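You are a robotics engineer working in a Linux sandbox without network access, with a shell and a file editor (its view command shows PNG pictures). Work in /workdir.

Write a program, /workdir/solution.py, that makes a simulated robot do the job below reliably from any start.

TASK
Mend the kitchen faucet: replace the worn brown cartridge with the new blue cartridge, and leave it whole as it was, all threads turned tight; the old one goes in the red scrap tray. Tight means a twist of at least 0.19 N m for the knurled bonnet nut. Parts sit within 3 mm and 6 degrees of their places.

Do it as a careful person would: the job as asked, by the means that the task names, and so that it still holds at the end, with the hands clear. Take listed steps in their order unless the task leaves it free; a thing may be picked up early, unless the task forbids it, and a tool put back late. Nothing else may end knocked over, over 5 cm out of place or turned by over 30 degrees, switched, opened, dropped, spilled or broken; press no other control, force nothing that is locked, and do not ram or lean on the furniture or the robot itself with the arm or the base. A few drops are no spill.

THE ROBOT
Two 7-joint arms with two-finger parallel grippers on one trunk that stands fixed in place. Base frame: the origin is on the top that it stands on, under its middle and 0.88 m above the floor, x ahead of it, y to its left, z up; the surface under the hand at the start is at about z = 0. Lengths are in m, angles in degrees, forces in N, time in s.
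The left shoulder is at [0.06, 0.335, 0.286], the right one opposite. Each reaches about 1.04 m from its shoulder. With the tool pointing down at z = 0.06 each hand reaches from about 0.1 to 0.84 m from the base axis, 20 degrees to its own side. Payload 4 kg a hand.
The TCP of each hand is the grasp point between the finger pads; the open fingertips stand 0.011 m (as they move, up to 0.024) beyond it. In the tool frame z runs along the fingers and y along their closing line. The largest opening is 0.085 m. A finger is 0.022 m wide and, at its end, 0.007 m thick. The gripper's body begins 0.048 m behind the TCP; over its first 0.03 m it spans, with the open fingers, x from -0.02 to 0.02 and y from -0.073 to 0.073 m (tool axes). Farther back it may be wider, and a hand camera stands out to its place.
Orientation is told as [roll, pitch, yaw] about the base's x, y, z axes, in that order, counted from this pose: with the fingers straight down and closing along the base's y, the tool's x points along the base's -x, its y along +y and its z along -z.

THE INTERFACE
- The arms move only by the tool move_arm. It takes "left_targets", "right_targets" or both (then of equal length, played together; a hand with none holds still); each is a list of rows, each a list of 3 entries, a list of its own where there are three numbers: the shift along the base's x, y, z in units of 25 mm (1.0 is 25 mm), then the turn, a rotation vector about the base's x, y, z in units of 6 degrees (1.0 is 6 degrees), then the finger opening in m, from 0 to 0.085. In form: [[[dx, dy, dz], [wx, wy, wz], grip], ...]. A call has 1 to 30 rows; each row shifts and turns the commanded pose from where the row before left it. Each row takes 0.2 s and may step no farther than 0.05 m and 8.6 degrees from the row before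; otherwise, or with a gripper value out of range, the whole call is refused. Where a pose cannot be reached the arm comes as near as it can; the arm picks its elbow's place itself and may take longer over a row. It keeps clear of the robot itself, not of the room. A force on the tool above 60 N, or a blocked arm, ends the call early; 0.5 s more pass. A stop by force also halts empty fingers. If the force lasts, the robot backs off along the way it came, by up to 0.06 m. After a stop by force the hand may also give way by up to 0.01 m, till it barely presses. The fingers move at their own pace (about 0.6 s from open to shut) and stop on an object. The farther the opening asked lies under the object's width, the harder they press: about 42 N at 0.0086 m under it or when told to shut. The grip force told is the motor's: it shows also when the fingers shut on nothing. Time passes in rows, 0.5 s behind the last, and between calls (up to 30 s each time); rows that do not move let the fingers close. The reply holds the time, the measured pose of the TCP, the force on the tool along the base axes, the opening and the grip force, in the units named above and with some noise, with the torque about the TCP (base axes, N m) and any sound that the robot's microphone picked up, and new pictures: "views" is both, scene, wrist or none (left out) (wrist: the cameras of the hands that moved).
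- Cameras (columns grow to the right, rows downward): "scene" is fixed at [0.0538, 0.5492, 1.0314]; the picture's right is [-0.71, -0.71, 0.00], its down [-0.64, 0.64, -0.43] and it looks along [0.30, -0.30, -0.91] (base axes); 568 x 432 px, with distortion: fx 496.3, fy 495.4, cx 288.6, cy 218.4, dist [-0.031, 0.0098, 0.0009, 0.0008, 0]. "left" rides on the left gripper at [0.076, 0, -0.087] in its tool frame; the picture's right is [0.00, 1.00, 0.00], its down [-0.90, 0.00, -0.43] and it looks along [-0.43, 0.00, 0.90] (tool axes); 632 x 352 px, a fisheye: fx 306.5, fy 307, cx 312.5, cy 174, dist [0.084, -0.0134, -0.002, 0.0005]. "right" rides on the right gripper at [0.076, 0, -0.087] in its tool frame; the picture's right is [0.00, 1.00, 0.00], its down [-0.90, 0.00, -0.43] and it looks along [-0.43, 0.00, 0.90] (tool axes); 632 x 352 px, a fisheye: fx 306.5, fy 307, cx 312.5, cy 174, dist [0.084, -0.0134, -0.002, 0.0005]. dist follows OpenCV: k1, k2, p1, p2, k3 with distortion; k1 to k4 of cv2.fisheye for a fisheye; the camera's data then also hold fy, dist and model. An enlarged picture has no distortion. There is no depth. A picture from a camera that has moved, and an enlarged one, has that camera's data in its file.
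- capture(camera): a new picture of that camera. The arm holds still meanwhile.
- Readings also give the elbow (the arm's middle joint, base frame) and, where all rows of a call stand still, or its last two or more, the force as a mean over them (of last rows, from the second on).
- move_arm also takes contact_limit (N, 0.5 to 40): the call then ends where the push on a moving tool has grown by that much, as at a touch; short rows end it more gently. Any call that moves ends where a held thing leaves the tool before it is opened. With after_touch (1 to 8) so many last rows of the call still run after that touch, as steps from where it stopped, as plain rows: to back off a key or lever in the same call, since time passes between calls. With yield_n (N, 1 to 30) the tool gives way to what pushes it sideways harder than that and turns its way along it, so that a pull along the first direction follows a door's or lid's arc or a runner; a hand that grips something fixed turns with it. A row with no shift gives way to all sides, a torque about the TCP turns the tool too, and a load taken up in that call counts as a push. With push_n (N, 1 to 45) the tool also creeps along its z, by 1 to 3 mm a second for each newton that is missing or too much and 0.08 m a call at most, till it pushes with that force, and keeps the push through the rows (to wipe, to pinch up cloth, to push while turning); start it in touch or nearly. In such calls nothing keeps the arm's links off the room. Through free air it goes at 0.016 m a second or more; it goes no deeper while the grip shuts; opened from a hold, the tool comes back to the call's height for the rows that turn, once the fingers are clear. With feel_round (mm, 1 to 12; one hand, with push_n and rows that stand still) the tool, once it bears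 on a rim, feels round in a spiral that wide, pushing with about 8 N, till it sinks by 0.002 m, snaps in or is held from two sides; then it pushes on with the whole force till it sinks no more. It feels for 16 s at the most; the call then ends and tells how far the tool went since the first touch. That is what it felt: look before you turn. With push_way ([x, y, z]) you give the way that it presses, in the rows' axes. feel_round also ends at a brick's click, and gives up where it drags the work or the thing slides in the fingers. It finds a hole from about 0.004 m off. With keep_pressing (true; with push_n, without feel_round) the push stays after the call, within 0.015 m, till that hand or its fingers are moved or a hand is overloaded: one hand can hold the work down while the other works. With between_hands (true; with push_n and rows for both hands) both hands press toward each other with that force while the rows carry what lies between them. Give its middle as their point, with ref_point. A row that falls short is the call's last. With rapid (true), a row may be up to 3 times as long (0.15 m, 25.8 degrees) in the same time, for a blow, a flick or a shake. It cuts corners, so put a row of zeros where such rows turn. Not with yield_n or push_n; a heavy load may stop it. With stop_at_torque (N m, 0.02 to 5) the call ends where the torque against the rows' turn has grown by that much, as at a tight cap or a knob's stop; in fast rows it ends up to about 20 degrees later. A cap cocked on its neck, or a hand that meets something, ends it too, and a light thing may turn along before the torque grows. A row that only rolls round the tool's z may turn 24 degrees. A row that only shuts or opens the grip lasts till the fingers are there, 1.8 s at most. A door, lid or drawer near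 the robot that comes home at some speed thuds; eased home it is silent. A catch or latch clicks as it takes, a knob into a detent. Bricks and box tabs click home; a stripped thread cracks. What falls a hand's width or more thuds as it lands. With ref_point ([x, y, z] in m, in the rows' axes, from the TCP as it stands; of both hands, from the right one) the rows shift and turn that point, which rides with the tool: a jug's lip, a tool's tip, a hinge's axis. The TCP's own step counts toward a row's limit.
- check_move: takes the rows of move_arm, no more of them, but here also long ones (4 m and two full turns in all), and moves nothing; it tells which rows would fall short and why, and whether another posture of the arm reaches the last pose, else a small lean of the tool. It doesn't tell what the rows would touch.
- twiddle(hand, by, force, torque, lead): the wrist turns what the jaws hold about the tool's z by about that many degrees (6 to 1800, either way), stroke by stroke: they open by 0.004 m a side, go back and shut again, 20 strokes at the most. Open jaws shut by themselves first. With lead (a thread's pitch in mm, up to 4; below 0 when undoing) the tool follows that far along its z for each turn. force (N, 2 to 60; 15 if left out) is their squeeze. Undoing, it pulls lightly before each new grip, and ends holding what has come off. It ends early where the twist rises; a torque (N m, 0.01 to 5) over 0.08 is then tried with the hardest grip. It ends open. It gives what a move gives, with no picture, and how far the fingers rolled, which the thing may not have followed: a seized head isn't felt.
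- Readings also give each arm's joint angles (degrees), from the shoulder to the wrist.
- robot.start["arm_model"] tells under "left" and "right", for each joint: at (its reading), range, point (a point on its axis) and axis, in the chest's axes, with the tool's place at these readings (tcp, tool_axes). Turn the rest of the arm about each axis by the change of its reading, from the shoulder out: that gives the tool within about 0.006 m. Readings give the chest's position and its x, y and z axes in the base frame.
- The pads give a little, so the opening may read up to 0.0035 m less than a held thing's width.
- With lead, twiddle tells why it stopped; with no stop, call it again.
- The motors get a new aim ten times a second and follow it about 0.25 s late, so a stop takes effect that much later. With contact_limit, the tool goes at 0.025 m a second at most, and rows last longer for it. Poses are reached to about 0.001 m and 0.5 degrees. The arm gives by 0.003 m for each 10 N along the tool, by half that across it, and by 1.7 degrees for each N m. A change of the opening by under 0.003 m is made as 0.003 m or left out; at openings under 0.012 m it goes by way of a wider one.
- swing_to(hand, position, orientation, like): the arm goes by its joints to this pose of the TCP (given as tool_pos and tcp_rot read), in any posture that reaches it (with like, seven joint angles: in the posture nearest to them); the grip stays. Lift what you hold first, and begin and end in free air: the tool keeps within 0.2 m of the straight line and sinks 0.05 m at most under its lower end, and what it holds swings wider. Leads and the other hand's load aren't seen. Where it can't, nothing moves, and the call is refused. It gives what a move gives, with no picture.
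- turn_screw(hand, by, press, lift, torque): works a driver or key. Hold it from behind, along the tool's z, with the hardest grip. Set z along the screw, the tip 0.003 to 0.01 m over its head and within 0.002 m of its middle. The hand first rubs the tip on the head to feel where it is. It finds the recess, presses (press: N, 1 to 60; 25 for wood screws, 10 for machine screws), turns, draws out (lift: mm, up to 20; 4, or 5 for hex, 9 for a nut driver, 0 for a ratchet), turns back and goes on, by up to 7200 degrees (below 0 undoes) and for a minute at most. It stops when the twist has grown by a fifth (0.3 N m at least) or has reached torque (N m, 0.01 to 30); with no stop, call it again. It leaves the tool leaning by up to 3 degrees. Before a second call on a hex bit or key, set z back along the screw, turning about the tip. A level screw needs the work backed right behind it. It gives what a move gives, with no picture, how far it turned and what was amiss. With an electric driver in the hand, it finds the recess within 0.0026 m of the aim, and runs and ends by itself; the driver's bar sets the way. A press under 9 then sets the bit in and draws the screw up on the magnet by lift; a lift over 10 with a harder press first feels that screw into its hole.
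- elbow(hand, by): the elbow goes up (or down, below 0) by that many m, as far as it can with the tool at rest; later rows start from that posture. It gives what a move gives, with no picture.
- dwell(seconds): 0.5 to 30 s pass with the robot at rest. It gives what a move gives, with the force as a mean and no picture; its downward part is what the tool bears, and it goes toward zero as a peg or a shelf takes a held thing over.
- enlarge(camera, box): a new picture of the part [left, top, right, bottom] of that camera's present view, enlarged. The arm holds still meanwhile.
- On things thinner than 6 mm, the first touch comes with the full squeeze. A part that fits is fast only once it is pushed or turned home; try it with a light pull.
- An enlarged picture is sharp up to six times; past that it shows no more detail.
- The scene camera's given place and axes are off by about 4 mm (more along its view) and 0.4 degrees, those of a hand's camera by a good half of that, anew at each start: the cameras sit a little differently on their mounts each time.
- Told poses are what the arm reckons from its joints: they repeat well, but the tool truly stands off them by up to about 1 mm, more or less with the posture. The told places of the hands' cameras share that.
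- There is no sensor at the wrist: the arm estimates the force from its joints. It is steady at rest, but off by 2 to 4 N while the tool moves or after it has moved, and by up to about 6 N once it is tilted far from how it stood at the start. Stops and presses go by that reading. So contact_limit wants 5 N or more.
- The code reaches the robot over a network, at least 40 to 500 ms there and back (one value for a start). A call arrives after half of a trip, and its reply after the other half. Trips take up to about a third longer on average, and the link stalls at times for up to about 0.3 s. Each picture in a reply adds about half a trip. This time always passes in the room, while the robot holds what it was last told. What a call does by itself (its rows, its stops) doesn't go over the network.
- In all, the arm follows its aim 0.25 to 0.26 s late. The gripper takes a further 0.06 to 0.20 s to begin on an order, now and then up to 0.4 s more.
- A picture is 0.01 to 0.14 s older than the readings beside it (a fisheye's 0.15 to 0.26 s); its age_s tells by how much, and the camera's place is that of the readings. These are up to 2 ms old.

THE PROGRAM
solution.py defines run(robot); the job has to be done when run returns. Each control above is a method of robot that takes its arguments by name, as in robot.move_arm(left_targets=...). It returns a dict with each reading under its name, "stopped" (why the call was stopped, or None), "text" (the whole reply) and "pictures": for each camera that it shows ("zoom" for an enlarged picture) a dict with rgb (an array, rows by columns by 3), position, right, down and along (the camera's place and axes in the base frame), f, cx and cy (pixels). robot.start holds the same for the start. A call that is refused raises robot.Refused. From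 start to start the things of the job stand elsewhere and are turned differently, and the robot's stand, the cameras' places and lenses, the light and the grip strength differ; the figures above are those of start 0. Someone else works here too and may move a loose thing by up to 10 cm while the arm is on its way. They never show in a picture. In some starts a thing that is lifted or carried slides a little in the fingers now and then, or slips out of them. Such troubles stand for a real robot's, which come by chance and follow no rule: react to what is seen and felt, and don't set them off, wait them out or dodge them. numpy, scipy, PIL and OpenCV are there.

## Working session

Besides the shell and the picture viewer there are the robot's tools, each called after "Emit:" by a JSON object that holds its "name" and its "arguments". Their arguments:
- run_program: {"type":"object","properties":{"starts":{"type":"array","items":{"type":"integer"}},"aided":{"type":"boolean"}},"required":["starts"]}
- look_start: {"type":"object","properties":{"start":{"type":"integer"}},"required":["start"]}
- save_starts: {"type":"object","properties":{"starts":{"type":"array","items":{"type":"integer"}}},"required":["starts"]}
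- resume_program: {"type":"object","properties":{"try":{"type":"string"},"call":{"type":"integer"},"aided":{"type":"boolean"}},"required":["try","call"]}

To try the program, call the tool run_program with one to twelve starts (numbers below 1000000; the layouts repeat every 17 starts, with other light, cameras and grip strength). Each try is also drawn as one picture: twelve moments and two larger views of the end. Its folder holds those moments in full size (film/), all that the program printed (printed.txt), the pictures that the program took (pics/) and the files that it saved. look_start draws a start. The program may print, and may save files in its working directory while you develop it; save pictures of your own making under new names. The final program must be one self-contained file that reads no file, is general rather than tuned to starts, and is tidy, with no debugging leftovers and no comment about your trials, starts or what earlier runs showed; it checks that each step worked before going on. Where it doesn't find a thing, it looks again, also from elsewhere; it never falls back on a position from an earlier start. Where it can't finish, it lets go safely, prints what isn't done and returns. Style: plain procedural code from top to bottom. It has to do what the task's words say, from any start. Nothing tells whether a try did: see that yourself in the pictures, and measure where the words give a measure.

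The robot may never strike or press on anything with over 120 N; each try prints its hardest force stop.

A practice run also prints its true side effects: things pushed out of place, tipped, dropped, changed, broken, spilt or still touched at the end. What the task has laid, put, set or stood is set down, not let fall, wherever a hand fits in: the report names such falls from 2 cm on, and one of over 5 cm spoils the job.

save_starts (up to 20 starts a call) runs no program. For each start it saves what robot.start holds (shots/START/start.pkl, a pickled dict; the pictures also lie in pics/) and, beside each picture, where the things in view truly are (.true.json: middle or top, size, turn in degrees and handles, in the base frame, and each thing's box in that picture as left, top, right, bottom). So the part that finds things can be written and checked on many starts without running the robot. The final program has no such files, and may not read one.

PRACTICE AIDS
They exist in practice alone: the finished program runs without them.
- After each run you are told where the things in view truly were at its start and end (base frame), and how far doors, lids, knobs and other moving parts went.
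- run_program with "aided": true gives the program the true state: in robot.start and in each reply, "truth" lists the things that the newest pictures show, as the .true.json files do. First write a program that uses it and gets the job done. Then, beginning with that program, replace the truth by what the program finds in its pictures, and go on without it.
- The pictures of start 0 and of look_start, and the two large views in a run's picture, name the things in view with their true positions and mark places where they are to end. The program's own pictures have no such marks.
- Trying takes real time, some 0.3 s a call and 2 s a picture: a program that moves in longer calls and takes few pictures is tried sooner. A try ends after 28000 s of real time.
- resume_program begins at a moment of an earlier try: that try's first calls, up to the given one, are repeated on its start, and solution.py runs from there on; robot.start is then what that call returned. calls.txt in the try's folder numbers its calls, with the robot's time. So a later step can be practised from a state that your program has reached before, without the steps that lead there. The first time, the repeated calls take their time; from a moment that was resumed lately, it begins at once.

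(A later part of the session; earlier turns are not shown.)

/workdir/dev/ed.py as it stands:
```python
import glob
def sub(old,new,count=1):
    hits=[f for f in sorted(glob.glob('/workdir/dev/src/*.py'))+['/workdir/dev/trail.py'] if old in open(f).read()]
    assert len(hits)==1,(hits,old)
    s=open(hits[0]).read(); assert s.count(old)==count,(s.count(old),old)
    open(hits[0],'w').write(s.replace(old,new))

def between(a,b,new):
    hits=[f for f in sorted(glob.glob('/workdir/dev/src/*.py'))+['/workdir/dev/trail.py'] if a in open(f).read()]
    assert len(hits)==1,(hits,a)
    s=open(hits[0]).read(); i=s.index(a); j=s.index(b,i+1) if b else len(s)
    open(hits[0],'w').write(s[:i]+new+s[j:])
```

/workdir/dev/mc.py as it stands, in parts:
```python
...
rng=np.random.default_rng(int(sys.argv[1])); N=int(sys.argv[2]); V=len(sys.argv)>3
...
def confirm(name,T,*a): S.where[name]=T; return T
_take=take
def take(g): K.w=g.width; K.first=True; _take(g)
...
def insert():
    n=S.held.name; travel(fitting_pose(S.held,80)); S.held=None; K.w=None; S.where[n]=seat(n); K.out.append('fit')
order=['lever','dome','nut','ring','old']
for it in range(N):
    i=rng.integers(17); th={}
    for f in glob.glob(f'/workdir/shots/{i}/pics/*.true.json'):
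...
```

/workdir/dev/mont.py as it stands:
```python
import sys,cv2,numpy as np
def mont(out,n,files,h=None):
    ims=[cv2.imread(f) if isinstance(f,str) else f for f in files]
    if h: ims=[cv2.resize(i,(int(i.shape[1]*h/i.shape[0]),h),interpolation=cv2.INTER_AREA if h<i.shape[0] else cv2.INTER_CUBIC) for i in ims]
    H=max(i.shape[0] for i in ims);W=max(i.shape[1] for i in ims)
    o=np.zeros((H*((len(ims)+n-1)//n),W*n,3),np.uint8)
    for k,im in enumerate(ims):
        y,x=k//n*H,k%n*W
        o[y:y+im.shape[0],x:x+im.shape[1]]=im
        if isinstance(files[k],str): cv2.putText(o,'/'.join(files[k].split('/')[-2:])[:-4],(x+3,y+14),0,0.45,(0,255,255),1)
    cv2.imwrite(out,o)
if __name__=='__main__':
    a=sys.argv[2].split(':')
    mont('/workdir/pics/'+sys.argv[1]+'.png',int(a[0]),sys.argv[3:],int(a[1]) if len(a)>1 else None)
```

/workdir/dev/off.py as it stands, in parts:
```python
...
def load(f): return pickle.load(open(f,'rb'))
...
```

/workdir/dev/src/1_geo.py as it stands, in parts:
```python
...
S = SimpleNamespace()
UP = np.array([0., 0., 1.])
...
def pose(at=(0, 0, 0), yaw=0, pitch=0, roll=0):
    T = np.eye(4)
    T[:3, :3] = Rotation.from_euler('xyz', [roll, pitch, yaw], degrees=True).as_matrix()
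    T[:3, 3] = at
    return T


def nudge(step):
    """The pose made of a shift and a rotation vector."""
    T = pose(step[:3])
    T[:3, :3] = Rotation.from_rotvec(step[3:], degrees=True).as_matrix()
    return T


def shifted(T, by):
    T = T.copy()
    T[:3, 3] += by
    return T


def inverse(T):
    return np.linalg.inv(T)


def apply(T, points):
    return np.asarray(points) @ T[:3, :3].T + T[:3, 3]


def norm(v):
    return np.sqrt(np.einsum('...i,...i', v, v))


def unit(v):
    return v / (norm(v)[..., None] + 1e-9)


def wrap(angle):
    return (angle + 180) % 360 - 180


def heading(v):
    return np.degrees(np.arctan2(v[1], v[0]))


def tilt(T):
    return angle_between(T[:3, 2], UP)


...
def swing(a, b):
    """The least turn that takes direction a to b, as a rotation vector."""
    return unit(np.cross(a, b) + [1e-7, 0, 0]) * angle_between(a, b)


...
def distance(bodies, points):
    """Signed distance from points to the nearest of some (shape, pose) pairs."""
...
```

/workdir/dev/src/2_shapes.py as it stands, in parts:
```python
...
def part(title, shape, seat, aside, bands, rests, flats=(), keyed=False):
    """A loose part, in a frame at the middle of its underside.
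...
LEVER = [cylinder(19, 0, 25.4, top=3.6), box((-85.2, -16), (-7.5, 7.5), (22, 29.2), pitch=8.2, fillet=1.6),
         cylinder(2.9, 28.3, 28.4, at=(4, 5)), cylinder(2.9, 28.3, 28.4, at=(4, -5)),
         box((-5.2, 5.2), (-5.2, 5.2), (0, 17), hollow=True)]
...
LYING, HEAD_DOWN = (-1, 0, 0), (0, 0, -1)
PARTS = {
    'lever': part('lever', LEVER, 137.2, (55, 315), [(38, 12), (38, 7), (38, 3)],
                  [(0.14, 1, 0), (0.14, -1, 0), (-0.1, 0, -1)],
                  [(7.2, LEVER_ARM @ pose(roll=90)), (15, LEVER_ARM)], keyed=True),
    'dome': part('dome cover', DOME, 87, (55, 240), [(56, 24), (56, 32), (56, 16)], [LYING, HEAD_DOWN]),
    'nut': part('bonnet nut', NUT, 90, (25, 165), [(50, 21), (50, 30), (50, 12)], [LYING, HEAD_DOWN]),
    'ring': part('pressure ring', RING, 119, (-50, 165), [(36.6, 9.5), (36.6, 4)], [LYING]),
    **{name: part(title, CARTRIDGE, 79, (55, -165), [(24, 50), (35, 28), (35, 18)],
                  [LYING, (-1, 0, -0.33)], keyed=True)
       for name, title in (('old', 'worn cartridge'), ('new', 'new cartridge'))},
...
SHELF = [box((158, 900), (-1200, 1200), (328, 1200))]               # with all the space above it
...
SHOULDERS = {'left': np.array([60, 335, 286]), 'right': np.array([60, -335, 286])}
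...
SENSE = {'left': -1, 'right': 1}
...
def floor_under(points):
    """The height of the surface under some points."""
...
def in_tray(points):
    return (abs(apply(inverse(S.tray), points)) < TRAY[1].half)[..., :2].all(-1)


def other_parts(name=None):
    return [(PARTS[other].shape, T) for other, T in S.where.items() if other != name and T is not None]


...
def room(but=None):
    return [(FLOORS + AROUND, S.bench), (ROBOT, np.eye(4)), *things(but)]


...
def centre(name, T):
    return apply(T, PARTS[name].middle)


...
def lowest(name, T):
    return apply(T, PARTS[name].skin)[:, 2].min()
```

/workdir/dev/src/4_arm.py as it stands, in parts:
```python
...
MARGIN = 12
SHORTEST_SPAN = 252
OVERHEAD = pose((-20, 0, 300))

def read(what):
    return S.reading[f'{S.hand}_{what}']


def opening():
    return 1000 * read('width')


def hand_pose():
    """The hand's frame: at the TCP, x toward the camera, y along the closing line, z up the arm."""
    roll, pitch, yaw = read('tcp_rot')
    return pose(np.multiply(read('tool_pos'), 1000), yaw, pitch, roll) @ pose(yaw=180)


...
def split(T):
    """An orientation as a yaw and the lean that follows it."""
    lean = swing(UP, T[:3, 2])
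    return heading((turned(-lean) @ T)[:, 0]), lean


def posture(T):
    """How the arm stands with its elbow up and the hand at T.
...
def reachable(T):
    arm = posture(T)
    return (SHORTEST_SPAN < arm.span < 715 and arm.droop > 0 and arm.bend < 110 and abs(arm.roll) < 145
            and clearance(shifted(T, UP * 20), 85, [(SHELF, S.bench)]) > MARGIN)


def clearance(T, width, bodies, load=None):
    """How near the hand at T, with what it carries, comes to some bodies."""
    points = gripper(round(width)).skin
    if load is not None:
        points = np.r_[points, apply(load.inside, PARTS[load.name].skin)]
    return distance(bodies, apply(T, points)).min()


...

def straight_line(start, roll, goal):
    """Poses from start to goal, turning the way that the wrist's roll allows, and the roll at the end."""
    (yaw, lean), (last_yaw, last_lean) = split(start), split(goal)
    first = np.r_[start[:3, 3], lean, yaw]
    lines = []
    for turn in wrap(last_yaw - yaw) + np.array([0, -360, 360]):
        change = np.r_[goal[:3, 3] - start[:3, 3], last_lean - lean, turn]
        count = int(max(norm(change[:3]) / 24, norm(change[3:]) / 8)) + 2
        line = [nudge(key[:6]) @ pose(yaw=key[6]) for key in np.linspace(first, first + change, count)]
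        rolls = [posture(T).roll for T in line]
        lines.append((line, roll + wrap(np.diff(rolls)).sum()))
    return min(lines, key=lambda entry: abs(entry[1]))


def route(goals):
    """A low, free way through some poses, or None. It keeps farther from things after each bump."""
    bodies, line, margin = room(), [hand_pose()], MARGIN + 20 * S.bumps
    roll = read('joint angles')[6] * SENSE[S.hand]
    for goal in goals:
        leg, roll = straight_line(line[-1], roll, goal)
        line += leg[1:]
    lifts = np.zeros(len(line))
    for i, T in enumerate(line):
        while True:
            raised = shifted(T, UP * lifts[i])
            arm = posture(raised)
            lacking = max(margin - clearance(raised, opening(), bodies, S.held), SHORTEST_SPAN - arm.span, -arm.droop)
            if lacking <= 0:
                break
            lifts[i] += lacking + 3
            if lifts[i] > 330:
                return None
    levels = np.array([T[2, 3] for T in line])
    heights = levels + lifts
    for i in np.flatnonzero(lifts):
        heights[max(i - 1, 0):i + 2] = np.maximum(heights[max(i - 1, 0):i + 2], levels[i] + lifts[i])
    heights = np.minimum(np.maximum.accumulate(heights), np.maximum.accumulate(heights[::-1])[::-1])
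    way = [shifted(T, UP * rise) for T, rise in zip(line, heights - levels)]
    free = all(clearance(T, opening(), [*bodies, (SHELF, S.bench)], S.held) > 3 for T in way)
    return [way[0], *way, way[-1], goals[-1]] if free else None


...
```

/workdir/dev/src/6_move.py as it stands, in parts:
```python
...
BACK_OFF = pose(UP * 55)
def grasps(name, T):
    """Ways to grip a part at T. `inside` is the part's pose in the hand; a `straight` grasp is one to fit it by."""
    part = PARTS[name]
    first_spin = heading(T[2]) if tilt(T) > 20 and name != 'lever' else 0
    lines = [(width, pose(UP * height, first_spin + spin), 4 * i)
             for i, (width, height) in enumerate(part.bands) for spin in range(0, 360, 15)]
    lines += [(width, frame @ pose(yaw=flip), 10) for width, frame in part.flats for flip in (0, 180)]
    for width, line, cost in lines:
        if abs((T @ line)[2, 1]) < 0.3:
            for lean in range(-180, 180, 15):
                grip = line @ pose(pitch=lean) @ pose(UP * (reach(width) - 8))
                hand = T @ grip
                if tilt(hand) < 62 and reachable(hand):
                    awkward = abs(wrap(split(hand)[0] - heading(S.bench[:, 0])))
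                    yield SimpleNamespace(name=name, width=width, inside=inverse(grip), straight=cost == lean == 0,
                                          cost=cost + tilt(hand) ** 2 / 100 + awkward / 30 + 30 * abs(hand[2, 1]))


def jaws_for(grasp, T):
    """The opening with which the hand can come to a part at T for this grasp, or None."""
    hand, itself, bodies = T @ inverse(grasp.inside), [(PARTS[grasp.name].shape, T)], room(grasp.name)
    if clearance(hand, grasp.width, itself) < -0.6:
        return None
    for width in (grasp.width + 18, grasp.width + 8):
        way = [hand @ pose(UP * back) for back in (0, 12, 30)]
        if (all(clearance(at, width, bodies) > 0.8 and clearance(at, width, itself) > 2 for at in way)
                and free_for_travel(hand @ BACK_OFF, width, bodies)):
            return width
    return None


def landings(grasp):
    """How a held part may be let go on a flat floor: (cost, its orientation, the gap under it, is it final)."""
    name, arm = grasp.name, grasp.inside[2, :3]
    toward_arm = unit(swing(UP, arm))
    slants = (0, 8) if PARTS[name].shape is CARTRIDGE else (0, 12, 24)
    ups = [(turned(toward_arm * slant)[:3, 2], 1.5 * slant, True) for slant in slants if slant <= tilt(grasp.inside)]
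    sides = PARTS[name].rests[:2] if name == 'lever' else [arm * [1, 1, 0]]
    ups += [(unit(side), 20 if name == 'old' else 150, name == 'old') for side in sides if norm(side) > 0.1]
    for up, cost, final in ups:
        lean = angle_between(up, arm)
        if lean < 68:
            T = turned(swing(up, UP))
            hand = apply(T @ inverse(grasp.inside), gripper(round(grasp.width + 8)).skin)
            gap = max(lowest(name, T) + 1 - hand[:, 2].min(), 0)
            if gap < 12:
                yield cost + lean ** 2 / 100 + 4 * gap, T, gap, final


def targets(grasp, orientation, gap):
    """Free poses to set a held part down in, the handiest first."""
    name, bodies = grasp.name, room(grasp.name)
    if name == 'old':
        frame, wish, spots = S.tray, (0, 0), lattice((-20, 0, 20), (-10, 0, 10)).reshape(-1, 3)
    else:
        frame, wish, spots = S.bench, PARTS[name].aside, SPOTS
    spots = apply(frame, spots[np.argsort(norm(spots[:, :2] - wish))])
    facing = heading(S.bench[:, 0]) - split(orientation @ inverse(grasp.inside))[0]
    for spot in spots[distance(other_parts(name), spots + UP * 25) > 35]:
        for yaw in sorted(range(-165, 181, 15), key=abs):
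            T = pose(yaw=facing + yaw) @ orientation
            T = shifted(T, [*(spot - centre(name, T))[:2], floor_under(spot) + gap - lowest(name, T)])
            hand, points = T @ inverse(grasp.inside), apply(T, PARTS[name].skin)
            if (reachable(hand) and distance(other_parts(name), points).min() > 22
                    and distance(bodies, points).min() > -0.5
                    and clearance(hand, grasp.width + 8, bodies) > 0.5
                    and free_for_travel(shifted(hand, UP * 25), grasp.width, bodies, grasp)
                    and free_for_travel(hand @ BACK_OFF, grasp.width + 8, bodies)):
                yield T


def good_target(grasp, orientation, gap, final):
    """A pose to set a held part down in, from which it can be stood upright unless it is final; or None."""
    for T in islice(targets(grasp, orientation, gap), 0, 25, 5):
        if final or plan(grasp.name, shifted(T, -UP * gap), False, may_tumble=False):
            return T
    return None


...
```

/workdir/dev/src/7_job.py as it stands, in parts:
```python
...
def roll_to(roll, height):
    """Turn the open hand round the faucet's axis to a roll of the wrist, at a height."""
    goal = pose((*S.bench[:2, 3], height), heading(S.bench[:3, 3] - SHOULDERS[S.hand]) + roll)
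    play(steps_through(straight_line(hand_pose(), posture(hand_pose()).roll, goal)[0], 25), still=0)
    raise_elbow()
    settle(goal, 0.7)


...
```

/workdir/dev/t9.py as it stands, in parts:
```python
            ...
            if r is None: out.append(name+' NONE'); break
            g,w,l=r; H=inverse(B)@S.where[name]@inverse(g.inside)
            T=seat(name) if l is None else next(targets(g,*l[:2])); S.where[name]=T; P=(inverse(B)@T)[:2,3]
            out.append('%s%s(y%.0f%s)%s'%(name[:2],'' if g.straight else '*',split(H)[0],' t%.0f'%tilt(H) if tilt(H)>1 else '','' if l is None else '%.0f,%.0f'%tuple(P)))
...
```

```bash
cd /workdir && sed -i 's/^_take=take$/_take=take; look=lambda *a:0; find_tray=lambda v:0/' dev/mc.py; (OMP_NUM_THREADS=1 timeout 560 python3 dev/mc.py 1 100 > /tmp/o1 2>&1 &  OMP_NUM_THREADS=1 timeout 560 python3 dev/mc.py 2 100 > /tmp/o2 2>&1; wait); wc -l /tmp/o1 /tmp/o2; head -14 /tmp/o1; cat /tmp/o1 /tmp/o2 | grep -vE "^[0-9]+ ok [^!]*$"
```

```text
  100 /tmp/o1
  100 /tmp/o2
  200 total
0 ok L8 ring [-33.  98.  49.] t0 (h0)>t0(h1) [ 38 460  64   0 250] 0s
1 ok L7 old [ 24. -86.  62.] t90 (h0)>t90(h4) [ 78 367  63   0 250] 0s
2 ok L6 dome [25. 76. 73.] t90 (h0)>t90(h2)(h0)>t90(h1)(h47)>t0(h44) [139 618  93   0 250] 18s
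3 ok L14 dome [ 22. 232.  39.] t0 (h0)fit [ 40 469  63   0 250] 1s
4 NOPLAN L14 nut [-14. 181.  29.] t178  [0 0 0 0 0] 5s
5 NOPLAN L0 nut [ 16. 173.  29.] t178  [0 0 0 0 0] 6s
6 ok L12 new [  8. -71.  64.] t108 (h18)>t90(h29)(h30)>t0(h54)(h0)fit [145 488  75   0 250] 15s
7 ok L4 lever [  4. 225.  27.] t174 (h45)>t90(h46)(h8)>t0(h66) [138 517  74   0 250] 1s
8 NOPLAN L12 dome [  6. 186.  45.] t178  [0 0 0 0 0] 7s
9 ok L3 lever [ 27. 190.  36.] t90 (h17)>t0(h51) [ 36 478  62   0 250] 1s
10 ok L5 nut [ 97. 191.  42.] t90 (h21)>t0(h51) [ 39 620  99   0 250] 2s
11 ok L14 ring [-63. 160.  21.] t0 (h0)fit [ 40 427  63   0 250] 0s
12 ok L16 new [  71. -175.   32.] t90 (h0)>t90(h0)(h30)>t0(h51)(h0)fit [145 432  63   0 250] 12s
13 ok L14 nut [15. 96. 70.] t90 (h0)>t90(h0)(h30)>t0(h52)(h0)fit [142 461  63   0 250] 24s
4 NOPLAN L14 nut [-14. 181.  29.] t178  [0 0 0 0 0] 5s
5 NOPLAN L0 nut [ 16. 173.  29.] t178  [0 0 0 0 0] 6s
8 NOPLAN L12 dome [  6. 186.  45.] t178  [0 0 0 0 0] 7s
19 ok L2 new [  5. -85.  65.] t108 (h12)>t90(h12)!there is no better pla(h0)>t90(h2)(h33)>t0(h52)(h0)fit [132 467  70   4 250] 63s
53 NOPLAN L15 ring [-41.  30.  49.] t0  [0 0 0 0 0] 1s
72 NOPLAN L12 nut [-11.  65.  57.] t178  [0 0 0 0 0] 5s
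88 NOPLAN L6 lever [ 52. 255.  27.] t174  [0 0 0 0 0] 0s
16 NOPLAN L16 old [ 15. -57.  62.] t90  [0 0 0 0 0] 0s
17 ok L13 new [  52. -166.   35.] t108 (h12)>t90(h12)!there is no better pla(h0)>t90(h2)(h30)>t0(h54)(h0)fit [141 480  77   0 250] 41s
18 NOPLAN L11 ring [-107.   12.   49.] t0  [0 0 0 0 0] 1s
25 NOPLAN L6 new [ 38. -55.  62.] t90  [0 0 0 0 0] 22s
52 NOPLAN L10 nut [-53. 209.  29.] t178  [0 0 0 0 0] 4s
53 ok L2 nut [ 31. 174.  29.] t178 (h29)>t180(h29)!there is no better pla(h30)>t90(h59)(h15)>t0(h51) [141 454  73   0 250] 27s
99 NOPLAN L16 nut [-23.  68.  57.] t178  [0 0 0 0 0] 4s
```

```bash
cd /workdir && cat > /tmp/t.py <<'EOF'
exec(open('/workdir/dev/off.py').read())
from collections import Counter
for f in sys.argv[1:]:
    d=load('/tmp/mc_%s.pkl'%f); S.__dict__.update(d['state']); B=inverse(S.bench); name,T=d['name'],d['T']
    print(f,name,'shoulder',apply(B,SHOULDERS[S.hand]).round(),(B@T)[:3,3],(B@T)[:3,2])
    gs=list(grasps(name,T)); ok=[g for g in gs if jaws_for(g,T)]
    print(len(gs),len(ok),Counter((round(tilt(g.inside)),g.width) for g in ok))
    opts=sorted([(g.cost+c,g,l) for g in ok for c,*l in landings(g)],key=lambda o:o[0]); print(Counter((round(tilt(g.inside)),round(tilt(l[0])),round(l[1])) for c,g,l in opts))
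    for c,g,l in opts[:1]+opts[-1:]:
        ts=list(targets(g,*l[:2])); print('  ',round(tilt(g.inside)),l[1:],len(ts),[( (B@t)[:2,3].round().tolist(),round(heading((B@t)[:,2]))) for t in ts[:25:5]])
EOF
python3 /tmp/t.py 1_4 1_8 1_88 2_16 2_25 1_53 2_18
```

```text
1_4 nut shoulder [-322.  -58.  286.] [-13.22 181.11  59.74] [-0.03  0.01 -1.  ]
290 186 Counter({(165, 50): 94, (180, 50): 55, (150, 50): 28, (135, 50): 9})
Counter({(150, 90, 0): 15, (150, 90, 12): 13, (135, 90, 0): 9})
   135 [0, False] 0 []
   150 [np.float64(11.806969190188234), False] 210 [([-2.0, 181.0], -30), ([-27.0, 187.0], -45), ([-32.0, 196.0], -30), ([-50.0, 173.0], -15), ([-36.0, 222.0], -60)]
1_8 dome shoulder [-297.  -27.  286.] [  6.6  186.12  66.86] [-0.02 -0.02 -1.  ]
272 163 Counter({(165, 56): 62, (180, 56): 57, (150, 56): 35, (135, 56): 9})
Counter({(150, 90, 0): 21, (150, 90, 9): 11, (135, 90, 0): 9, (150, 90, 10): 3})
   135 [0, False] 0 []
   150 [np.float64(9.22579836071851), False] 327 [([49.0, 261.0], -75), ([25.0, 255.0], -45), ([64.0, 261.0], -75), ([19.0, 231.0], -15), ([6.0, 251.0], -30)]
1_88 lever shoulder [-252.  -36.  286.] [ 52.79 253.08  45.95] [-0.04  0.09 -1.  ]
222 168 Counter({(165, 38): 65, (180, 38): 50, (150, 38): 30, (135, 38): 15, (120, 38): 6, (172, 15): 2})
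Counter()
2_16 old shoulder [-317.  -94.  286.] [ 47.25 -57.83  62.49] [-1.    0.01  0.  ]
34 0 Counter()
Counter()
2_25 new shoulder [-252.  -36.  286.] [ 11.02 -36.73  62.5 ] [ 0.82 -0.57  0.  ]
27 7 Counter({(90, 35): 4, (105, 35): 2, (90, 24): 1})
Counter({(90, 90, 0): 5, (105, 90, 0): 2})
   90 [0, False] 586 [([23.0, -165.0], 0), ([32.0, -142.0], -45), ([47.0, -196.0], 75), ([71.0, -137.0], -120), ([8.0, -165.0], 0)]
   105 [0, False] 518 [([63.0, -196.0], 105), ([47.0, -134.0], -75), ([24.0, -173.0], 15), ([32.0, -196.0], 75), ([9.0, -173.0], 15)]
1_53 ring shoulder [-259.  -55.  286.] [-41.02  30.17  45.  ] [-0.  0.  1.]
96 0 Counter()
Counter()
2_18 ring shoulder [-340.  -94.  286.] [-107.16   11.63   45.  ] [0. 0. 1.]
163 0 Counter()
Counter()
```

```bash
cd /workdir && cat > /tmp/t2.py <<'EOF'
exec(open('/workdir/dev/off.py').read())
d=load('/tmp/mc_1_4.pkl'); S.__dict__.update(d['state']); B=inverse(S.bench); name,T=d['name'],d['T']
ok=[g for g in grasps(name,T) if jaws_for(g,T)]
c,g,l=sorted([(g.cost+c,g,l) for g in ok for c,*l in landings(g)],key=lambda o:o[0])[0]
spot=apply(S.bench,(0,200,0)); bodies=room(name); print(inverse(g.inside)[:3,3])
for yaw in range(0,360,45):
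    U=pose(yaw=yaw)@l[0]; U=shifted(U,[*(spot-centre(name,U))[:2],17-lowest(name,U)]); h=U@inverse(g.inside); a=posture(h)
    print(yaw,reachable(h),np.array([a.span,a.droop,a.bend,a.roll,distance(bodies,apply(U,PARTS[name].skin)).min(),clearance(h,58,bodies),clearance(shifted(h,UP*25),50,bodies,g),clearance(h@BACK_OFF,58,bodies)]).round(1))
d=load('/tmp/mc_1_88.pkl'); S.__dict__.update(d['state']); B=inverse(S.bench); name,T=d['name'],d['T']
for g in grasps(name,T):
    if tilt(g.inside)<151 and abs(g.inside[2,1])>.3: print(g.inside[2,:3],inverse(g.inside)[:3,3],jaws_for(g,T),'%.1f'%clearance(T@inverse(g.inside),g.width,[(LEVER,T)]),len(list(landings(g))))
EOF
python3 /tmp/t2.py | head -40
```

```text
[-8.12  4.85 11.54]
0 False [ 378.3   22.6   48.6 -154.6   -0.    10.    14.1   48.7]
45 False [ 205.2  -57.    61.4 -153.7   -0.    12.7   25.    47.8]
90 False [223.  -46.9  55.7 152.3  -0.   12.7  21.9  39.8]
135 False [401.9  31.   51.3 155.3  -0.    5.5  11.7  27.1]
180 False [558.6  76.8  78.4 153.9  -0.   -1.7  -1.2   7.2]
225 False [642.7  98.9  98.8 169.8  -0.   -1.6   6.    2.2]
270 False [ 636.7   97.2   97.1 -167.    -0.    -1.6    2.3    2.2]
315 False [ 541.8   72.4   74.9 -153.    -0.    -1.5   -1.5   17.1]
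[-0.61 -0.35 -0.71] [-9.33 -5.39  1.23] None 0.0 0
[-0.75 -0.43 -0.5 ] [-11.43  -6.6    4.38] None 0.0 0
[-0.35  0.35 -0.87] [-5.39  5.39 -1.19] 56 -0.1 0
[-0.35  0.35 -0.87] [-5.39  5.39 -1.19] 56 -0.1 0
[-0.5   0.5  -0.71] [-7.62  7.62  1.23] 56 -0.0 0
[-0.61  0.61 -0.5 ] [-9.33  9.33  4.38] None -0.5 0
[-0.61  0.35 -0.71] [-9.33  5.39  1.23] 56 0.0 0
[-0.75  0.43 -0.5 ] [-11.43   6.6    4.38] None 0.0 0
[-0.61 -0.35 -0.71] [-9.33 -5.39 -3.77] None 0.0 0
[-0.75 -0.43 -0.5 ] [-11.43  -6.6   -0.62] None 0.0 0
[-0.35  0.35 -0.87] [-5.39  5.39 -6.19] 56 0.0 0
[-0.35  0.35 -0.87] [-5.39  5.39 -6.19] 56 0.0 0
[-0.5   0.5  -0.71] [-7.62  7.62 -3.77] 56 0.0 0
[-0.61  0.61 -0.5 ] [-9.33  9.33 -0.62] None 0.0 0
[-0.61  0.35 -0.71] [-9.33  5.39 -3.77] 56 0.0 0
[-0.75  0.43 -0.5 ] [-11.43   6.6   -0.62] None 0.0 0
[-0.61 -0.35 -0.71] [-9.33 -5.39 -7.77] None 0.0 0
[-0.75 -0.43 -0.5 ] [-11.43  -6.6   -4.62] None 0.0 0
[-0.35  0.35 -0.87] [ -5.39   5.39 -10.19] 56 0.0 0
[-0.35  0.35 -0.87] [ -5.39   5.39 -10.19] 56 0.0 0
[-0.5   0.5  -0.71] [-7.62  7.62 -7.77] 56 0.0 0
[-0.61  0.61 -0.5 ] [-9.33  9.33 -4.62] None 0.0 0
[-0.61  0.35 -0.71] [-9.33  5.39 -7.77] 56 0.0 0
[-0.75  0.43 -0.5 ] [-11.43   6.6   -4.62] None 0.0 0
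```

```bash
cd /workdir && cat > /tmp/e6.py <<'EOF'
import sys; sys.path.insert(0,'/workdir/dev')
from ed import *
sub("unit(np.cross(a, b) + [1e-7, 0, 0])","unit(np.cross(a, b) + [1e-6, 0, 0])")
sub("""    return (SHORTEST_SPAN < arm.span < 715 and arm.droop > 0 and arm.bend < 110 and abs(arm.roll) < 145
            and""","""    return (SHORTEST_SPAN < arm.span < 715 and arm.droop > 0 and arm.bend < 110
            and abs(arm.roll) < (145 if tilt(T) < 35 else 160)
            and""")
sub("""    sides = PARTS[name].rests[:2] if name == 'lever' else [arm * [1, 1, 0]]
    ups += [(unit(side), 20 if name == 'old' else 150, name == 'old') for side in sides if norm(side) > 0.1]
""","""    side = unit(arm * [1, 1, 0])
    if norm(arm[:2]) > 0.1 and (name != 'lever' or -0.8 < side[0] < 0.3):
        ups.append((side, 20 if name == 'old' else 150, name == 'old'))
""")
between("    for spot in spots[distance(other_parts(name)","            if (reachable(hand) and","""    turns = [pose(yaw=facing + yaw) @ orientation for yaw in sorted(range(-165, 181, 15), key=abs)]
    spots = spots[distance(other_parts(name), spots + UP * 25) > 35]
    for spot in [*spots[:12], *spots[12::4]]:
        poses = [shifted(T, [*(spot - centre(name, T))[:2], floor_under(spot) + gap - lowest(name, T)]) for T in turns]
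        for T in sorted(poses, key=lambda T: strain(T @ inverse(grasp.inside))):
            hand, points = T @ inverse(grasp.inside), apply(T, PARTS[name].skin)
""")
sub('''def clearance(T, width''','''def strain(T):
    """By how many degrees the wrist comes near its limits."""
    arm = posture(T)
    return max(abs(arm.roll) - 120, 0) + max(10 - arm.droop, 0)


def clearance(T, width''')
sub("""                    awkward = abs(wrap(split(hand)[0] - heading(S.bench[:, 0])))
""","""                    awkward = abs(wrap(split(hand)[0] - heading(S.bench[:, 0]))) + 8 * strain(hand)
""")
sub("0, 25, 5):","0, 30, 3):")
EOF
python3 /tmp/e6.py; (OMP_NUM_THREADS=1 timeout 560 python3 dev/mc.py 1 100 > /tmp/o1 2>&1 &  OMP_NUM_THREADS=1 timeout 560 python3 dev/mc.py 2 100 > /tmp/o2 2>&1; wait); wc -l /tmp/o1 /tmp/o2; grep -v " t0 " /tmp/o1 | head -24; cat /tmp/o1 /tmp/o2 | grep -vE "^[0-9]+ ok [^!]*$"
```

```text
   82 /tmp/o1
   88 /tmp/o2
  170 total
1 ok L7 old [ 24. -86.  62.] t90 (h0)>t90(h4) [ 78 367  63   0 250] 0s
2 ok L6 dome [25. 76. 73.] t90 (h21)>t0(h61) [157 636 102   0 250] 0s
4 ok L9 old [ -0. -67.  65.] t108 (h18)>t90(h2) [ 55 469  64   0 250] 0s
5 ok L0 nut [-14. 181.  28.] t180 (h45)>t90(h43)(h21)>t0(h64) [159 585  94   0 250] 2s
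6 ok L0 old [ 25. -64.  66.] t108 (h3)>t90(h16) [ 60 445  62   0 250] 0s
7 ok L12 new [  35. -148.   34.] t90 (h30)>t0(h62)(h0)fit [158 604  97   0 250] 2s
9 NOPLAN L0 new [ 84. -51.  32.] t90  [0 0 0 0 0] 0s
10 ok L0 dome [ -2. 149.  45.] t180 (h45)>t90(h43)(h33)>t0(h63)(h0)fit [519 591  93   0 250] 3s
13 ok L0 dome [ 55. 170.  45.] t180 (h45)>t90(h50)(h33)>t0(h61) [159 597  88   0 250] 2s
14 ok L2 new [  72. -192.   34.] t108 (h36)>t0(h67)(h0)fit [159 604 100   0 250] 1s
17 ok L8 lever [ 97. 260.  36.] t90 (h8)>t0(h67)(h0)fit [125 603  77   0 250] 1s
20 ok L0 new [ 18. -83.  64.] t90 (h0)>t90(h0)(h21)>t0(h65)(h0)fit [160 616 102   0 250] 3s
21 ok L9 lever [ 85. 254.  27.] t174 (h47)>t90(h44)(h17)>t0(h52)(h0)fit [136 713 105   0 250] 2s
22 ok L9 lever [-11. 201.  27.] t174 (h26)>t90(h61)(h17)>t0(h50)(h0)fit [152 712 104   0 250] 2s
25 ok L12 dome [-49. 169.  45.] t90 (h33)>t0(h49)(h0)fit [124 654 101   0 250] 1s
26 ok L10 dome [-31.  88.  73.] t90 (h15)>t0(h52) [122 656  97   0 250] 1s
27 ok L4 lever [ -4. 206.  36.] t90 (h31)>t0(h36)(h0)fit [135 678  91   0 250] 1s
31 ok L8 lever [-60.  49.  64.] t90 (h8)>t0(h66) [124 523  76   0 250] 1s
33 ok L10 nut [-30. 194.  42.] t90 (h33)>t0(h61)(h0)fit [160 464  64   0 250] 1s
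34 ok L2 new [  60. -168.   35.] t108 (h33)>t0(h66)(h0)fit [168 642 107   0 250] 2s
36 ok L4 lever [ 71. 312.  36.] t90 (h8)>t0(h66)(h0)fit [113 650  73   0 250] 1s
38 NOPLAN L0 new [-78. -78.  64.] t108  [0 0 0 0 0] 0s
39 ok L15 new [   7. -153.   33.] t108 (h3)>t90(h18)(h30)>t0(h59)(h0)fit [165 582  93   0 250] 5s
40 ok L16 new [  69. -153.   34.] t108 (h15)>t90(h15)(h45)>t0(h45)(h0)fit [163 448  63   0 250] 13s
9 NOPLAN L0 new [ 84. -51.  32.] t90  [0 0 0 0 0] 0s
15 NOPLAN L13 ring [-10. 138.  21.] t0  [0 0 0 0 0] 2s
38 NOPLAN L0 new [-78. -78.  64.] t108  [0 0 0 0 0] 0s
48 NOPLAN L13 new [-16. -50.  66.] t90  [0 0 0 0 0] 0s
Traceback (most recent call last):
  File "/workdir/dev/mc.py", line 49, in <module>
    if (in_tray(centre(name,U)) and name in S.laid) if name=='old' else above_seat(name,U)<1 if fit else tilt(U)<5 and name in S.laid: res='ok'; break
                                                                        ~~~~~~~~~~^^^^^^^^
  File "/workdir/dev/src/7_job.py", line 10, in above_seat
    off = inverse(seat(name)) @ T
          ~~~~~~~~~~~~~~~~~~~~^~~
ValueError: matmul: Input operand 1 does not have enough dimensions (has 0, gufunc core with signature (n?,k),(k,m?)->(n?,m?) requires 1)
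17 NOPLAN L11 ring [-107.   12.   49.] t0  [0 0 0 0 0] 1s
51 ok L5 nut [ 33. -82.  56.] t180 (h45)>t180(h45)!there is no better pla(h45)>t90(h42)(h33)>t0(h49)(h0)fit [155 612  96   0 250] 29s
56 NOPLAN L15 new [-38. -65.  62.] t90  [0 0 0 0 0] 7s
Traceback (most recent call last):
  File "/workdir/dev/mc.py", line 49, in <module>
    if (in_tray(centre(name,U)) and name in S.laid) if name=='old' else above_seat(name,U)<1 if fit else tilt(U)<5 and name in S.laid: res='ok'; break
                                                                                                         ~~~~^^^
  File "/workdir/dev/src/1_geo.py", line 78, in tilt
    return angle_between(T[:3, 2], UP)
                         ~^^^^^^^
TypeError: 'NoneType' object is not subscriptable
```

```bash
cd /workdir && cat > /tmp/e7.py <<'EOF'
import sys; sys.path.insert(0,'/workdir/dev')
from ed import *
between("def straight_line(","def route(",'''def straight_line(start, goal):
    """Poses from start to goal, turning the way round that the wrist's roll allows."""
    (yaw, lean), (last_yaw, last_lean) = split(start), split(goal)
    arm, last_arm = posture(start), posture(goal)
    about = last_arm.roll - arm.roll + wrap(last_arm.bearing - arm.bearing)
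    first = np.r_[start[:3, 3], lean, yaw]
    change = np.r_[goal[:3, 3] - start[:3, 3], last_lean - lean, about + wrap(last_yaw - yaw - about)]
    count = int(max(norm(change[:3]) / 24, norm(change[3:]) / 8)) + 2
    return [nudge(key[:6]) @ pose(yaw=key[6]) for key in np.linspace(first, first + change, count)]


''')
sub("""    roll = read('joint angles')[6] * SENSE[S.hand]
    for goal in goals:
        leg, roll = straight_line(line[-1], roll, goal)
        line += leg[1:]
""","""    for goal in goals:
        line += straight_line(line[-1], goal)[1:]
""")
sub("straight_line(hand_pose(), posture(hand_pose()).roll, goal)[0]","straight_line(hand_pose(), goal)")
sub("""[(56, 24), (56, 32), (56, 16)], [LYING, HEAD_DOWN]),""","""[(56, 24), (56, 32), (56, 16)], [LYING, HEAD_DOWN],
                 [(49.3, pose((18, 0, 24.65), roll=90))]),""")
sub("""[(50, 21), (50, 30), (50, 12)], [LYING, HEAD_DOWN]),""","""[(50, 21), (50, 30), (50, 12)], [LYING, HEAD_DOWN],
                [(42, pose((16, 0, 21), roll=90))]),""")
sub("""[LYING, (-1, 0, -0.33)], keyed=True)""","""[LYING, (-1, 0, -0.33)], [(76, pose(UP * 38, roll=90))], keyed=True)""")
sub("""    lines += [(width, frame @ pose(yaw=flip), 10) for width, frame in part.flats for flip in (0, 180)]
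""","""    lines += [(width, pose(yaw=first_spin) @ frame @ pose(yaw=flip), 20)
              for width, frame in part.flats for flip in (0, 180)]
""")
sub("for width in (grasp.width + 18, grasp.width + 8):","for width in (min(grasp.width + 18, 85), grasp.width + 8):")
EOF
python3 /tmp/e7.py; python3 - <<'EOF'
s=open('/workdir/dev/mc.py').read()
s=s.replace("        if (in_tray(centre(name,U))","        if U is not None and ((in_tray(centre(name,U))").replace("tilt(U)<5 and name in S.laid: res","tilt(U)<5 and name in S.laid): res")
s=s.replace("    i=rng.integers(17)","    rng=np.random.default_rng([int(sys.argv[1]),it]); i=rng.integers(17)").replace("for it in range(N):","for it in ([int(a) for a in sys.argv[3:]] or range(N)):")
open('/workdir/dev/mc.py','w').write(s)
EOF
python3 /tmp/t.py 1_15;  (OMP_NUM_THREADS=1 timeout 540 python3 dev/mc.py 3 200 > /tmp/o1 2>&1 &  OMP_NUM_THREADS=1 timeout 540 python3 dev/mc.py 4 200 > /tmp/o2 2>&1; wait); wc -l /tmp/o1 /tmp/o2; grep -vE "^[0-9]+ ok [^!]*$" /tmp/o1 /tmp/o2; grep -E "\[(1[7-9]|[2-9].). " /tmp/o1 /tmp/o2 | grep -E "[)t] \[(1[7-9]|[2-9][0-9])[0-9] "
```

```text
1_15 ring shoulder [-333.  -15.  286.] [ -9.64 137.84  17.  ] [ 0. -0.  1.]
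192 0 Counter()
Counter()
  200 /tmp/o1
  200 /tmp/o2
  400 total
/tmp/o1:28 LOOP L3 lever [-25.  52.  55.] t174 (h41)>t90(h47)(h8)!there is no free way f!there is no free way f!there is no free way f!there is no free way f!there is no free way f [147 476  74   0 250] 8s
/tmp/o1:38 NOPLAN L5 old [-20. -83.  62.] t90  [0 0 0 0 0] 0s
/tmp/o1:52 LOOP L8 dome [ 33. 146.  45.] t180 (h45)>t90(h44)(h33)>t0(h61)!there is no free way f!there is no free way f!there is no free way f!there is no free way f [154 631  94   0 250] 6s
/tmp/o1:72 NOPLAN L5 new [ 26. -79.  62.] t90  [0 0 0 0 0] 95s
/tmp/o1:93 LOOP L5 nut [48. 83. 70.] t90 (h0)>t90(h2)(h0)!there is no free way f!there is no free way f!there is no free way f!there is no free way f!there is no free way f [ 56 420  62   0 250] 14s
/tmp/o1:108 LOOP L8 new [ 45. -88.  64.] t108 (h50)!there is no free way f!there is no free way f!there is no free way f!there is no free way f!there is no free way f!there is no free way f [ 11 516  78   0 250] 6s
/tmp/o1:109 NOPLAN L6 ring [ 29. 163.  21.] t0  [0 0 0 0 0] 2s
/tmp/o1:116 NOPLAN L9 old [-95. -43.  65.] t108  [0 0 0 0 0] 0s
/tmp/o1:124 LOOP L16 lever [ 16. 285.  27.] t174 (h26)>t90(h61)!there is no free way f!there is no free way f!there is no free way f!there is no free way f!there is no free way f [155 555  75   0 250] 6s
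/tmp/o2:7 NOPLAN L14 new [ 36. -37.  64.] t108  [0 0 0 0 0] 0s
/tmp/o2:12 LOOP L3 lever [ -7. 292.  27.] t174 (h26)>t90(h58)(h8)!there is no free way f!there is no free way f!there is no free way f!there is no free way f!there is no free way f [150 561  77   0 250] 9s
/tmp/o2:14 NOPLAN L15 old [  57. -145.   34.] t108  [0 0 0 0 0] 0s
/tmp/o2:78 ok L5 nut [ 15. 158.  28.] t180 (h45)>t180(h45)!there is no better pla(h45)>t90(h44)(h33)>t0(h49)(h0)fit [154 637 101   1 250] 30s
/tmp/o2:88 LOOP L9 dome [ 43. 249.  45.] t180 (h45)>t90(h44)(h33)>t0(h61)!there is no free way f!there is no free way f!there is no free way f!there is no free way f [153 693 103   0 250] 6s
/tmp/o2:90 LOOP L3 lever [-3. 74. 64.] t90 (h8)>t0(h66)!there is no free way f!there is no free way f!there is no free way f!there is no free way f!there is no free way f [107 507  73   0 250] 6s
/tmp/o2:102 ok L5 nut [-85. 158.  28.] t180 (h45)>t180(h45)!there is no better pla(h45)>t90(h44)(h33)>t0(h48) [154 605  97   0 250] 39s
/tmp/o2:133 NOPLAN L12 new [  26. -131.   35.] t108  [0 0 0 0 0] 0s
/tmp/o2:144 LOOP L5 nut [21. 98. 56.] t180 (h60)>t90(h27)(h0)>t90(h0)(h0)>t90(h1)(h0)!there is no free way f!there is no free way f!there is no free way f [136 590  99   0 250] 31s
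/tmp/o2:164 NOPLAN L4 new [ 95. -63.  32.] t90  [0 0 0 0 0] 0s
/tmp/o2:177 NOPLAN L14 lever [ 82. 198.  27.] t174  [0 0 0 0 0] 0s
/tmp/o2:187 LOOP L8 dome [33. 95. 73.] t180 (h45)>t90(h42)(h33)>t0(h61)!there is no free way f!there is no free way f!there is no free way f!there is no free way f [155 619  95   0 250] 7s
/tmp/o1:8 ok L2 nut [-45.  84.  70.] t90 (h15)>t0(h67) [178 634 105   0 250] 1s
/tmp/o1:31 ok L3 nut [32. 54. 70.] t90 (h15)>t0(h51) [177 401  62   0 250] 2s
/tmp/o1:33 ok L9 dome [-77.  89.  73.] t90 (h15)>t0(h63)(h0)fit [182 666 100   0 250] 1s
/tmp/o1:39 ok L2 new [  89. -204.   35.] t108 (h33)>t0(h67)(h0)fit [190 595  99   0 250] 2s
/tmp/o1:77 ok L2 lever [ 60. 196.  36.] t90 (h17)>t0(h49) [185 596  81   0 250] 0s
/tmp/o1:92 ok L8 new [  48. -135.   32.] t90 (h15)>t90(h0)(h21)>t0(h66)(h0)fit [185 571  92   0 250] 2s
/tmp/o1:132 ok L4 nut [ 76. 188.  28.] t180 (h30)>t90(h58)(h21)>t0(h63)(h0)fit [181 467  64   0 250] 4s
/tmp/o1:135 ok L1 new [  43. -151.   33.] t90 (h0)>t90(h0)(h30)>t0(h59)(h0)fit [172 399  62   0 250] 6s
/tmp/o1:165 ok L15 new [-25. -77.  66.] t108 (h50)>t0(h59)(h0)fit [203 588  95   0 250] 2s
/tmp/o2:115 ok L14 nut [ 28. 185.  28.] t180 (h30)>t90(h59)(h30)>t0(h62)(h0)fit [182 625 100   0 250] 5s
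/tmp/o2:127 ok L6 new [ 46. -72.  63.] t108 (h3)>t90(h14)(h30)>t0(h52)(h0)fit [171 397  62   0 250] 6s
/tmp/o2:131 ok L12 nut [110.   9.  40.] t90 (h30)>t0(h61) [173 404  62   0 250] 1s
/tmp/o2:152 ok L12 nut [ 31. 164.  28.] t180 (h30)>t90(h60)(h21)>t0(h63)(h0)fit [178 626 103   0 250] 4s
```

```bash
cd /workdir && cat > /tmp/e8.py <<'EOF'
import sys; sys.path.insert(0,'/workdir/dev')
from ed import *
sub("clearance(shifted(T, UP * 20), 85, [(SHELF, S.bench)]) > MARGIN)","clearance(shifted(T, UP * 140), 85, [(SHELF, S.bench)]) > 5)")
sub("""    free = all(clearance(T, opening(), [*bodies""","""    rolls = np.unwrap([posture(T).roll for T in way], period=360)
    way = [T @ pose(yaw=np.clip(roll, -MOST_ROLL, MOST_ROLL) - roll) for T, roll in zip(way, rolls)]
    free = all(clearance(T, opening(), [*bodies""")
sub("(145 if tilt(T) < 35 else 160)","MOST_ROLL - 15 * (tilt(T) < 35)")
sub("SHORTEST_SPAN = 252\n","SHORTEST_SPAN, MOST_ROLL = 252, 160\n")
EOF
python3 /tmp/e8.py; sed -i 's/g,w,l=r; H=/g,w,l=r; l=None if l else 1; S.held=g; H=/; s/next(targets(g,\*l\[:2\]))/resting_place()[0]/' dev/t9.py; python3 dev/t9.py | head -8 & (python3 dev/mc.py 3 0 28 52 93 108 124 39 165; python3 dev/mc.py 4 0 12 88 90 144 187 78); wait
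```

```text
28 ok L3 lever [-25.  52.  55.] t174 (h41)>t90(h47)(h8)>t0(h66) [147 555  86   0 250] 3s
52 ok L8 dome [ 33. 146.  45.] t180 (h45)>t90(h44)(h33)>t0(h61)(h0)fit [148 631  94   0 250] 3s
93 ok L5 nut [48. 83. 70.] t90 (h15)>t0(h66)(h30)>t0(h30)(h0)fit [115 583  84   0 267] 8s
108 ok L8 new [ 45. -88.  64.] t108 (h50)>t0(h60)(h0)fit [160 516  78   0 250] 2s
124 ok L16 lever [ 16. 285.  27.] t174 (h26)>t90(h61)(h7)>t0(h68) [161 527  75   0 250] 2s
39 ok L2 new [  89. -204.   35.] t108 (h33)>t0(h67)(h0)fit [161 595  99   0 250] 2s
165 ok L15 new [-25. -77.  66.] t108 (h50)>t0(h59)(h0)fit [161 588  95   0 250] 2s
12 ok L3 lever [ -7. 292.  27.] t174 (h26)>t90(h58)(h8)>t0(h65)(h0)fit [150 561  86   0 250] 4s
88 ok L9 dome [ 43. 249.  45.] t180 (h45)>t90(h44)(h33)>t0(h61)(h0)fit [145 693 103   0 250] 4s
90 ok L3 lever [-3. 74. 64.] t90 (h8)>t0(h66)(h0)fit [ 97 556  86   0 250] 2s
144 ok L5 nut [21. 98. 56.] t180 (h60)>t90(h27)(h15)>t0(h65) [139 590 100   0 319] 27s
187 ok L8 dome [33. 95. 73.] t180 (h45)>t90(h42)(h33)>t0(h61)(h0)fit [160 619  95   0 250] 3s
0 le(y0)55,315 do(y0)55,240 nu(y0)25,165 ri(y0)-50,165 ol(y0)-10,-290 ne*(y-15 t15)55,-165 ne(y-45) ri(y0) nu(y0) do(y45) le(y-45) 4s
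1 le(y-0)55,315 do(y-0)55,240 nu(y-0)25,165 ri(y-0)-50,165 ol(y-0)-10,-290 ne(y-82) ri(y-0) nu(y-0) do(y45) le(y-45) 3s
2 le(y-0)55,315 do(y-0)55,240 nu(y-0)25,165 ri(y-0)-50,165 ol(y-0)-10,-290 ne(y101) ri(y-0) nu(y-0) do(y45) le(y-45) 4s
3 le(y0)55,315 do(y0)55,240 nu(y0)25,165 ri(y0)-50,165 ol(y0)-10,-290 ne(y-141) ri(y0) nu(y0) do(y45) le(y-45) 4s
4 le(y0)55,315 do(y0)55,240 nu(y0)25,165 ri(y0)-50,165 ol(y0)-10,-290 ne(y-127) ri(y-0) nu(y-0) do(y45) le(y-45) 4s
5 le(y-0)55,315 do(y-0)55,240 nu(y-0)25,165 ri(y-0)-50,165 ol(y-0)-10,-290 ne*(y-57 t15)55,-165 ne(y-45) ri(y-0) nu(y-0) do(y45) le(y-45) 4s
6 le(y-0)55,315 do(y-0)55,240 nu(y-0)25,165 ri(y-0)-50,165 ol(y-0)-10,-290 ne(y84) ri(y-0) nu(y-0) do(y45) le(y-45) 4s
7 le(y0)55,315 do(y0)55,240 nu(y0)25,165 ri(y0)-50,165 ol(y0)-10,-290 ne*(y-4 t15)55,-165 ne(y-135) ri(y0) nu(y0) do(y45) le(y-45) 4s
78 ok L5 nut [ 15. 158.  28.] t180 (h45)>t180(h45)!there is no better pla(h45)>t90(h44)(h33)>t0(h49)(h0)fit [154 637 101   1 250] 22s
```

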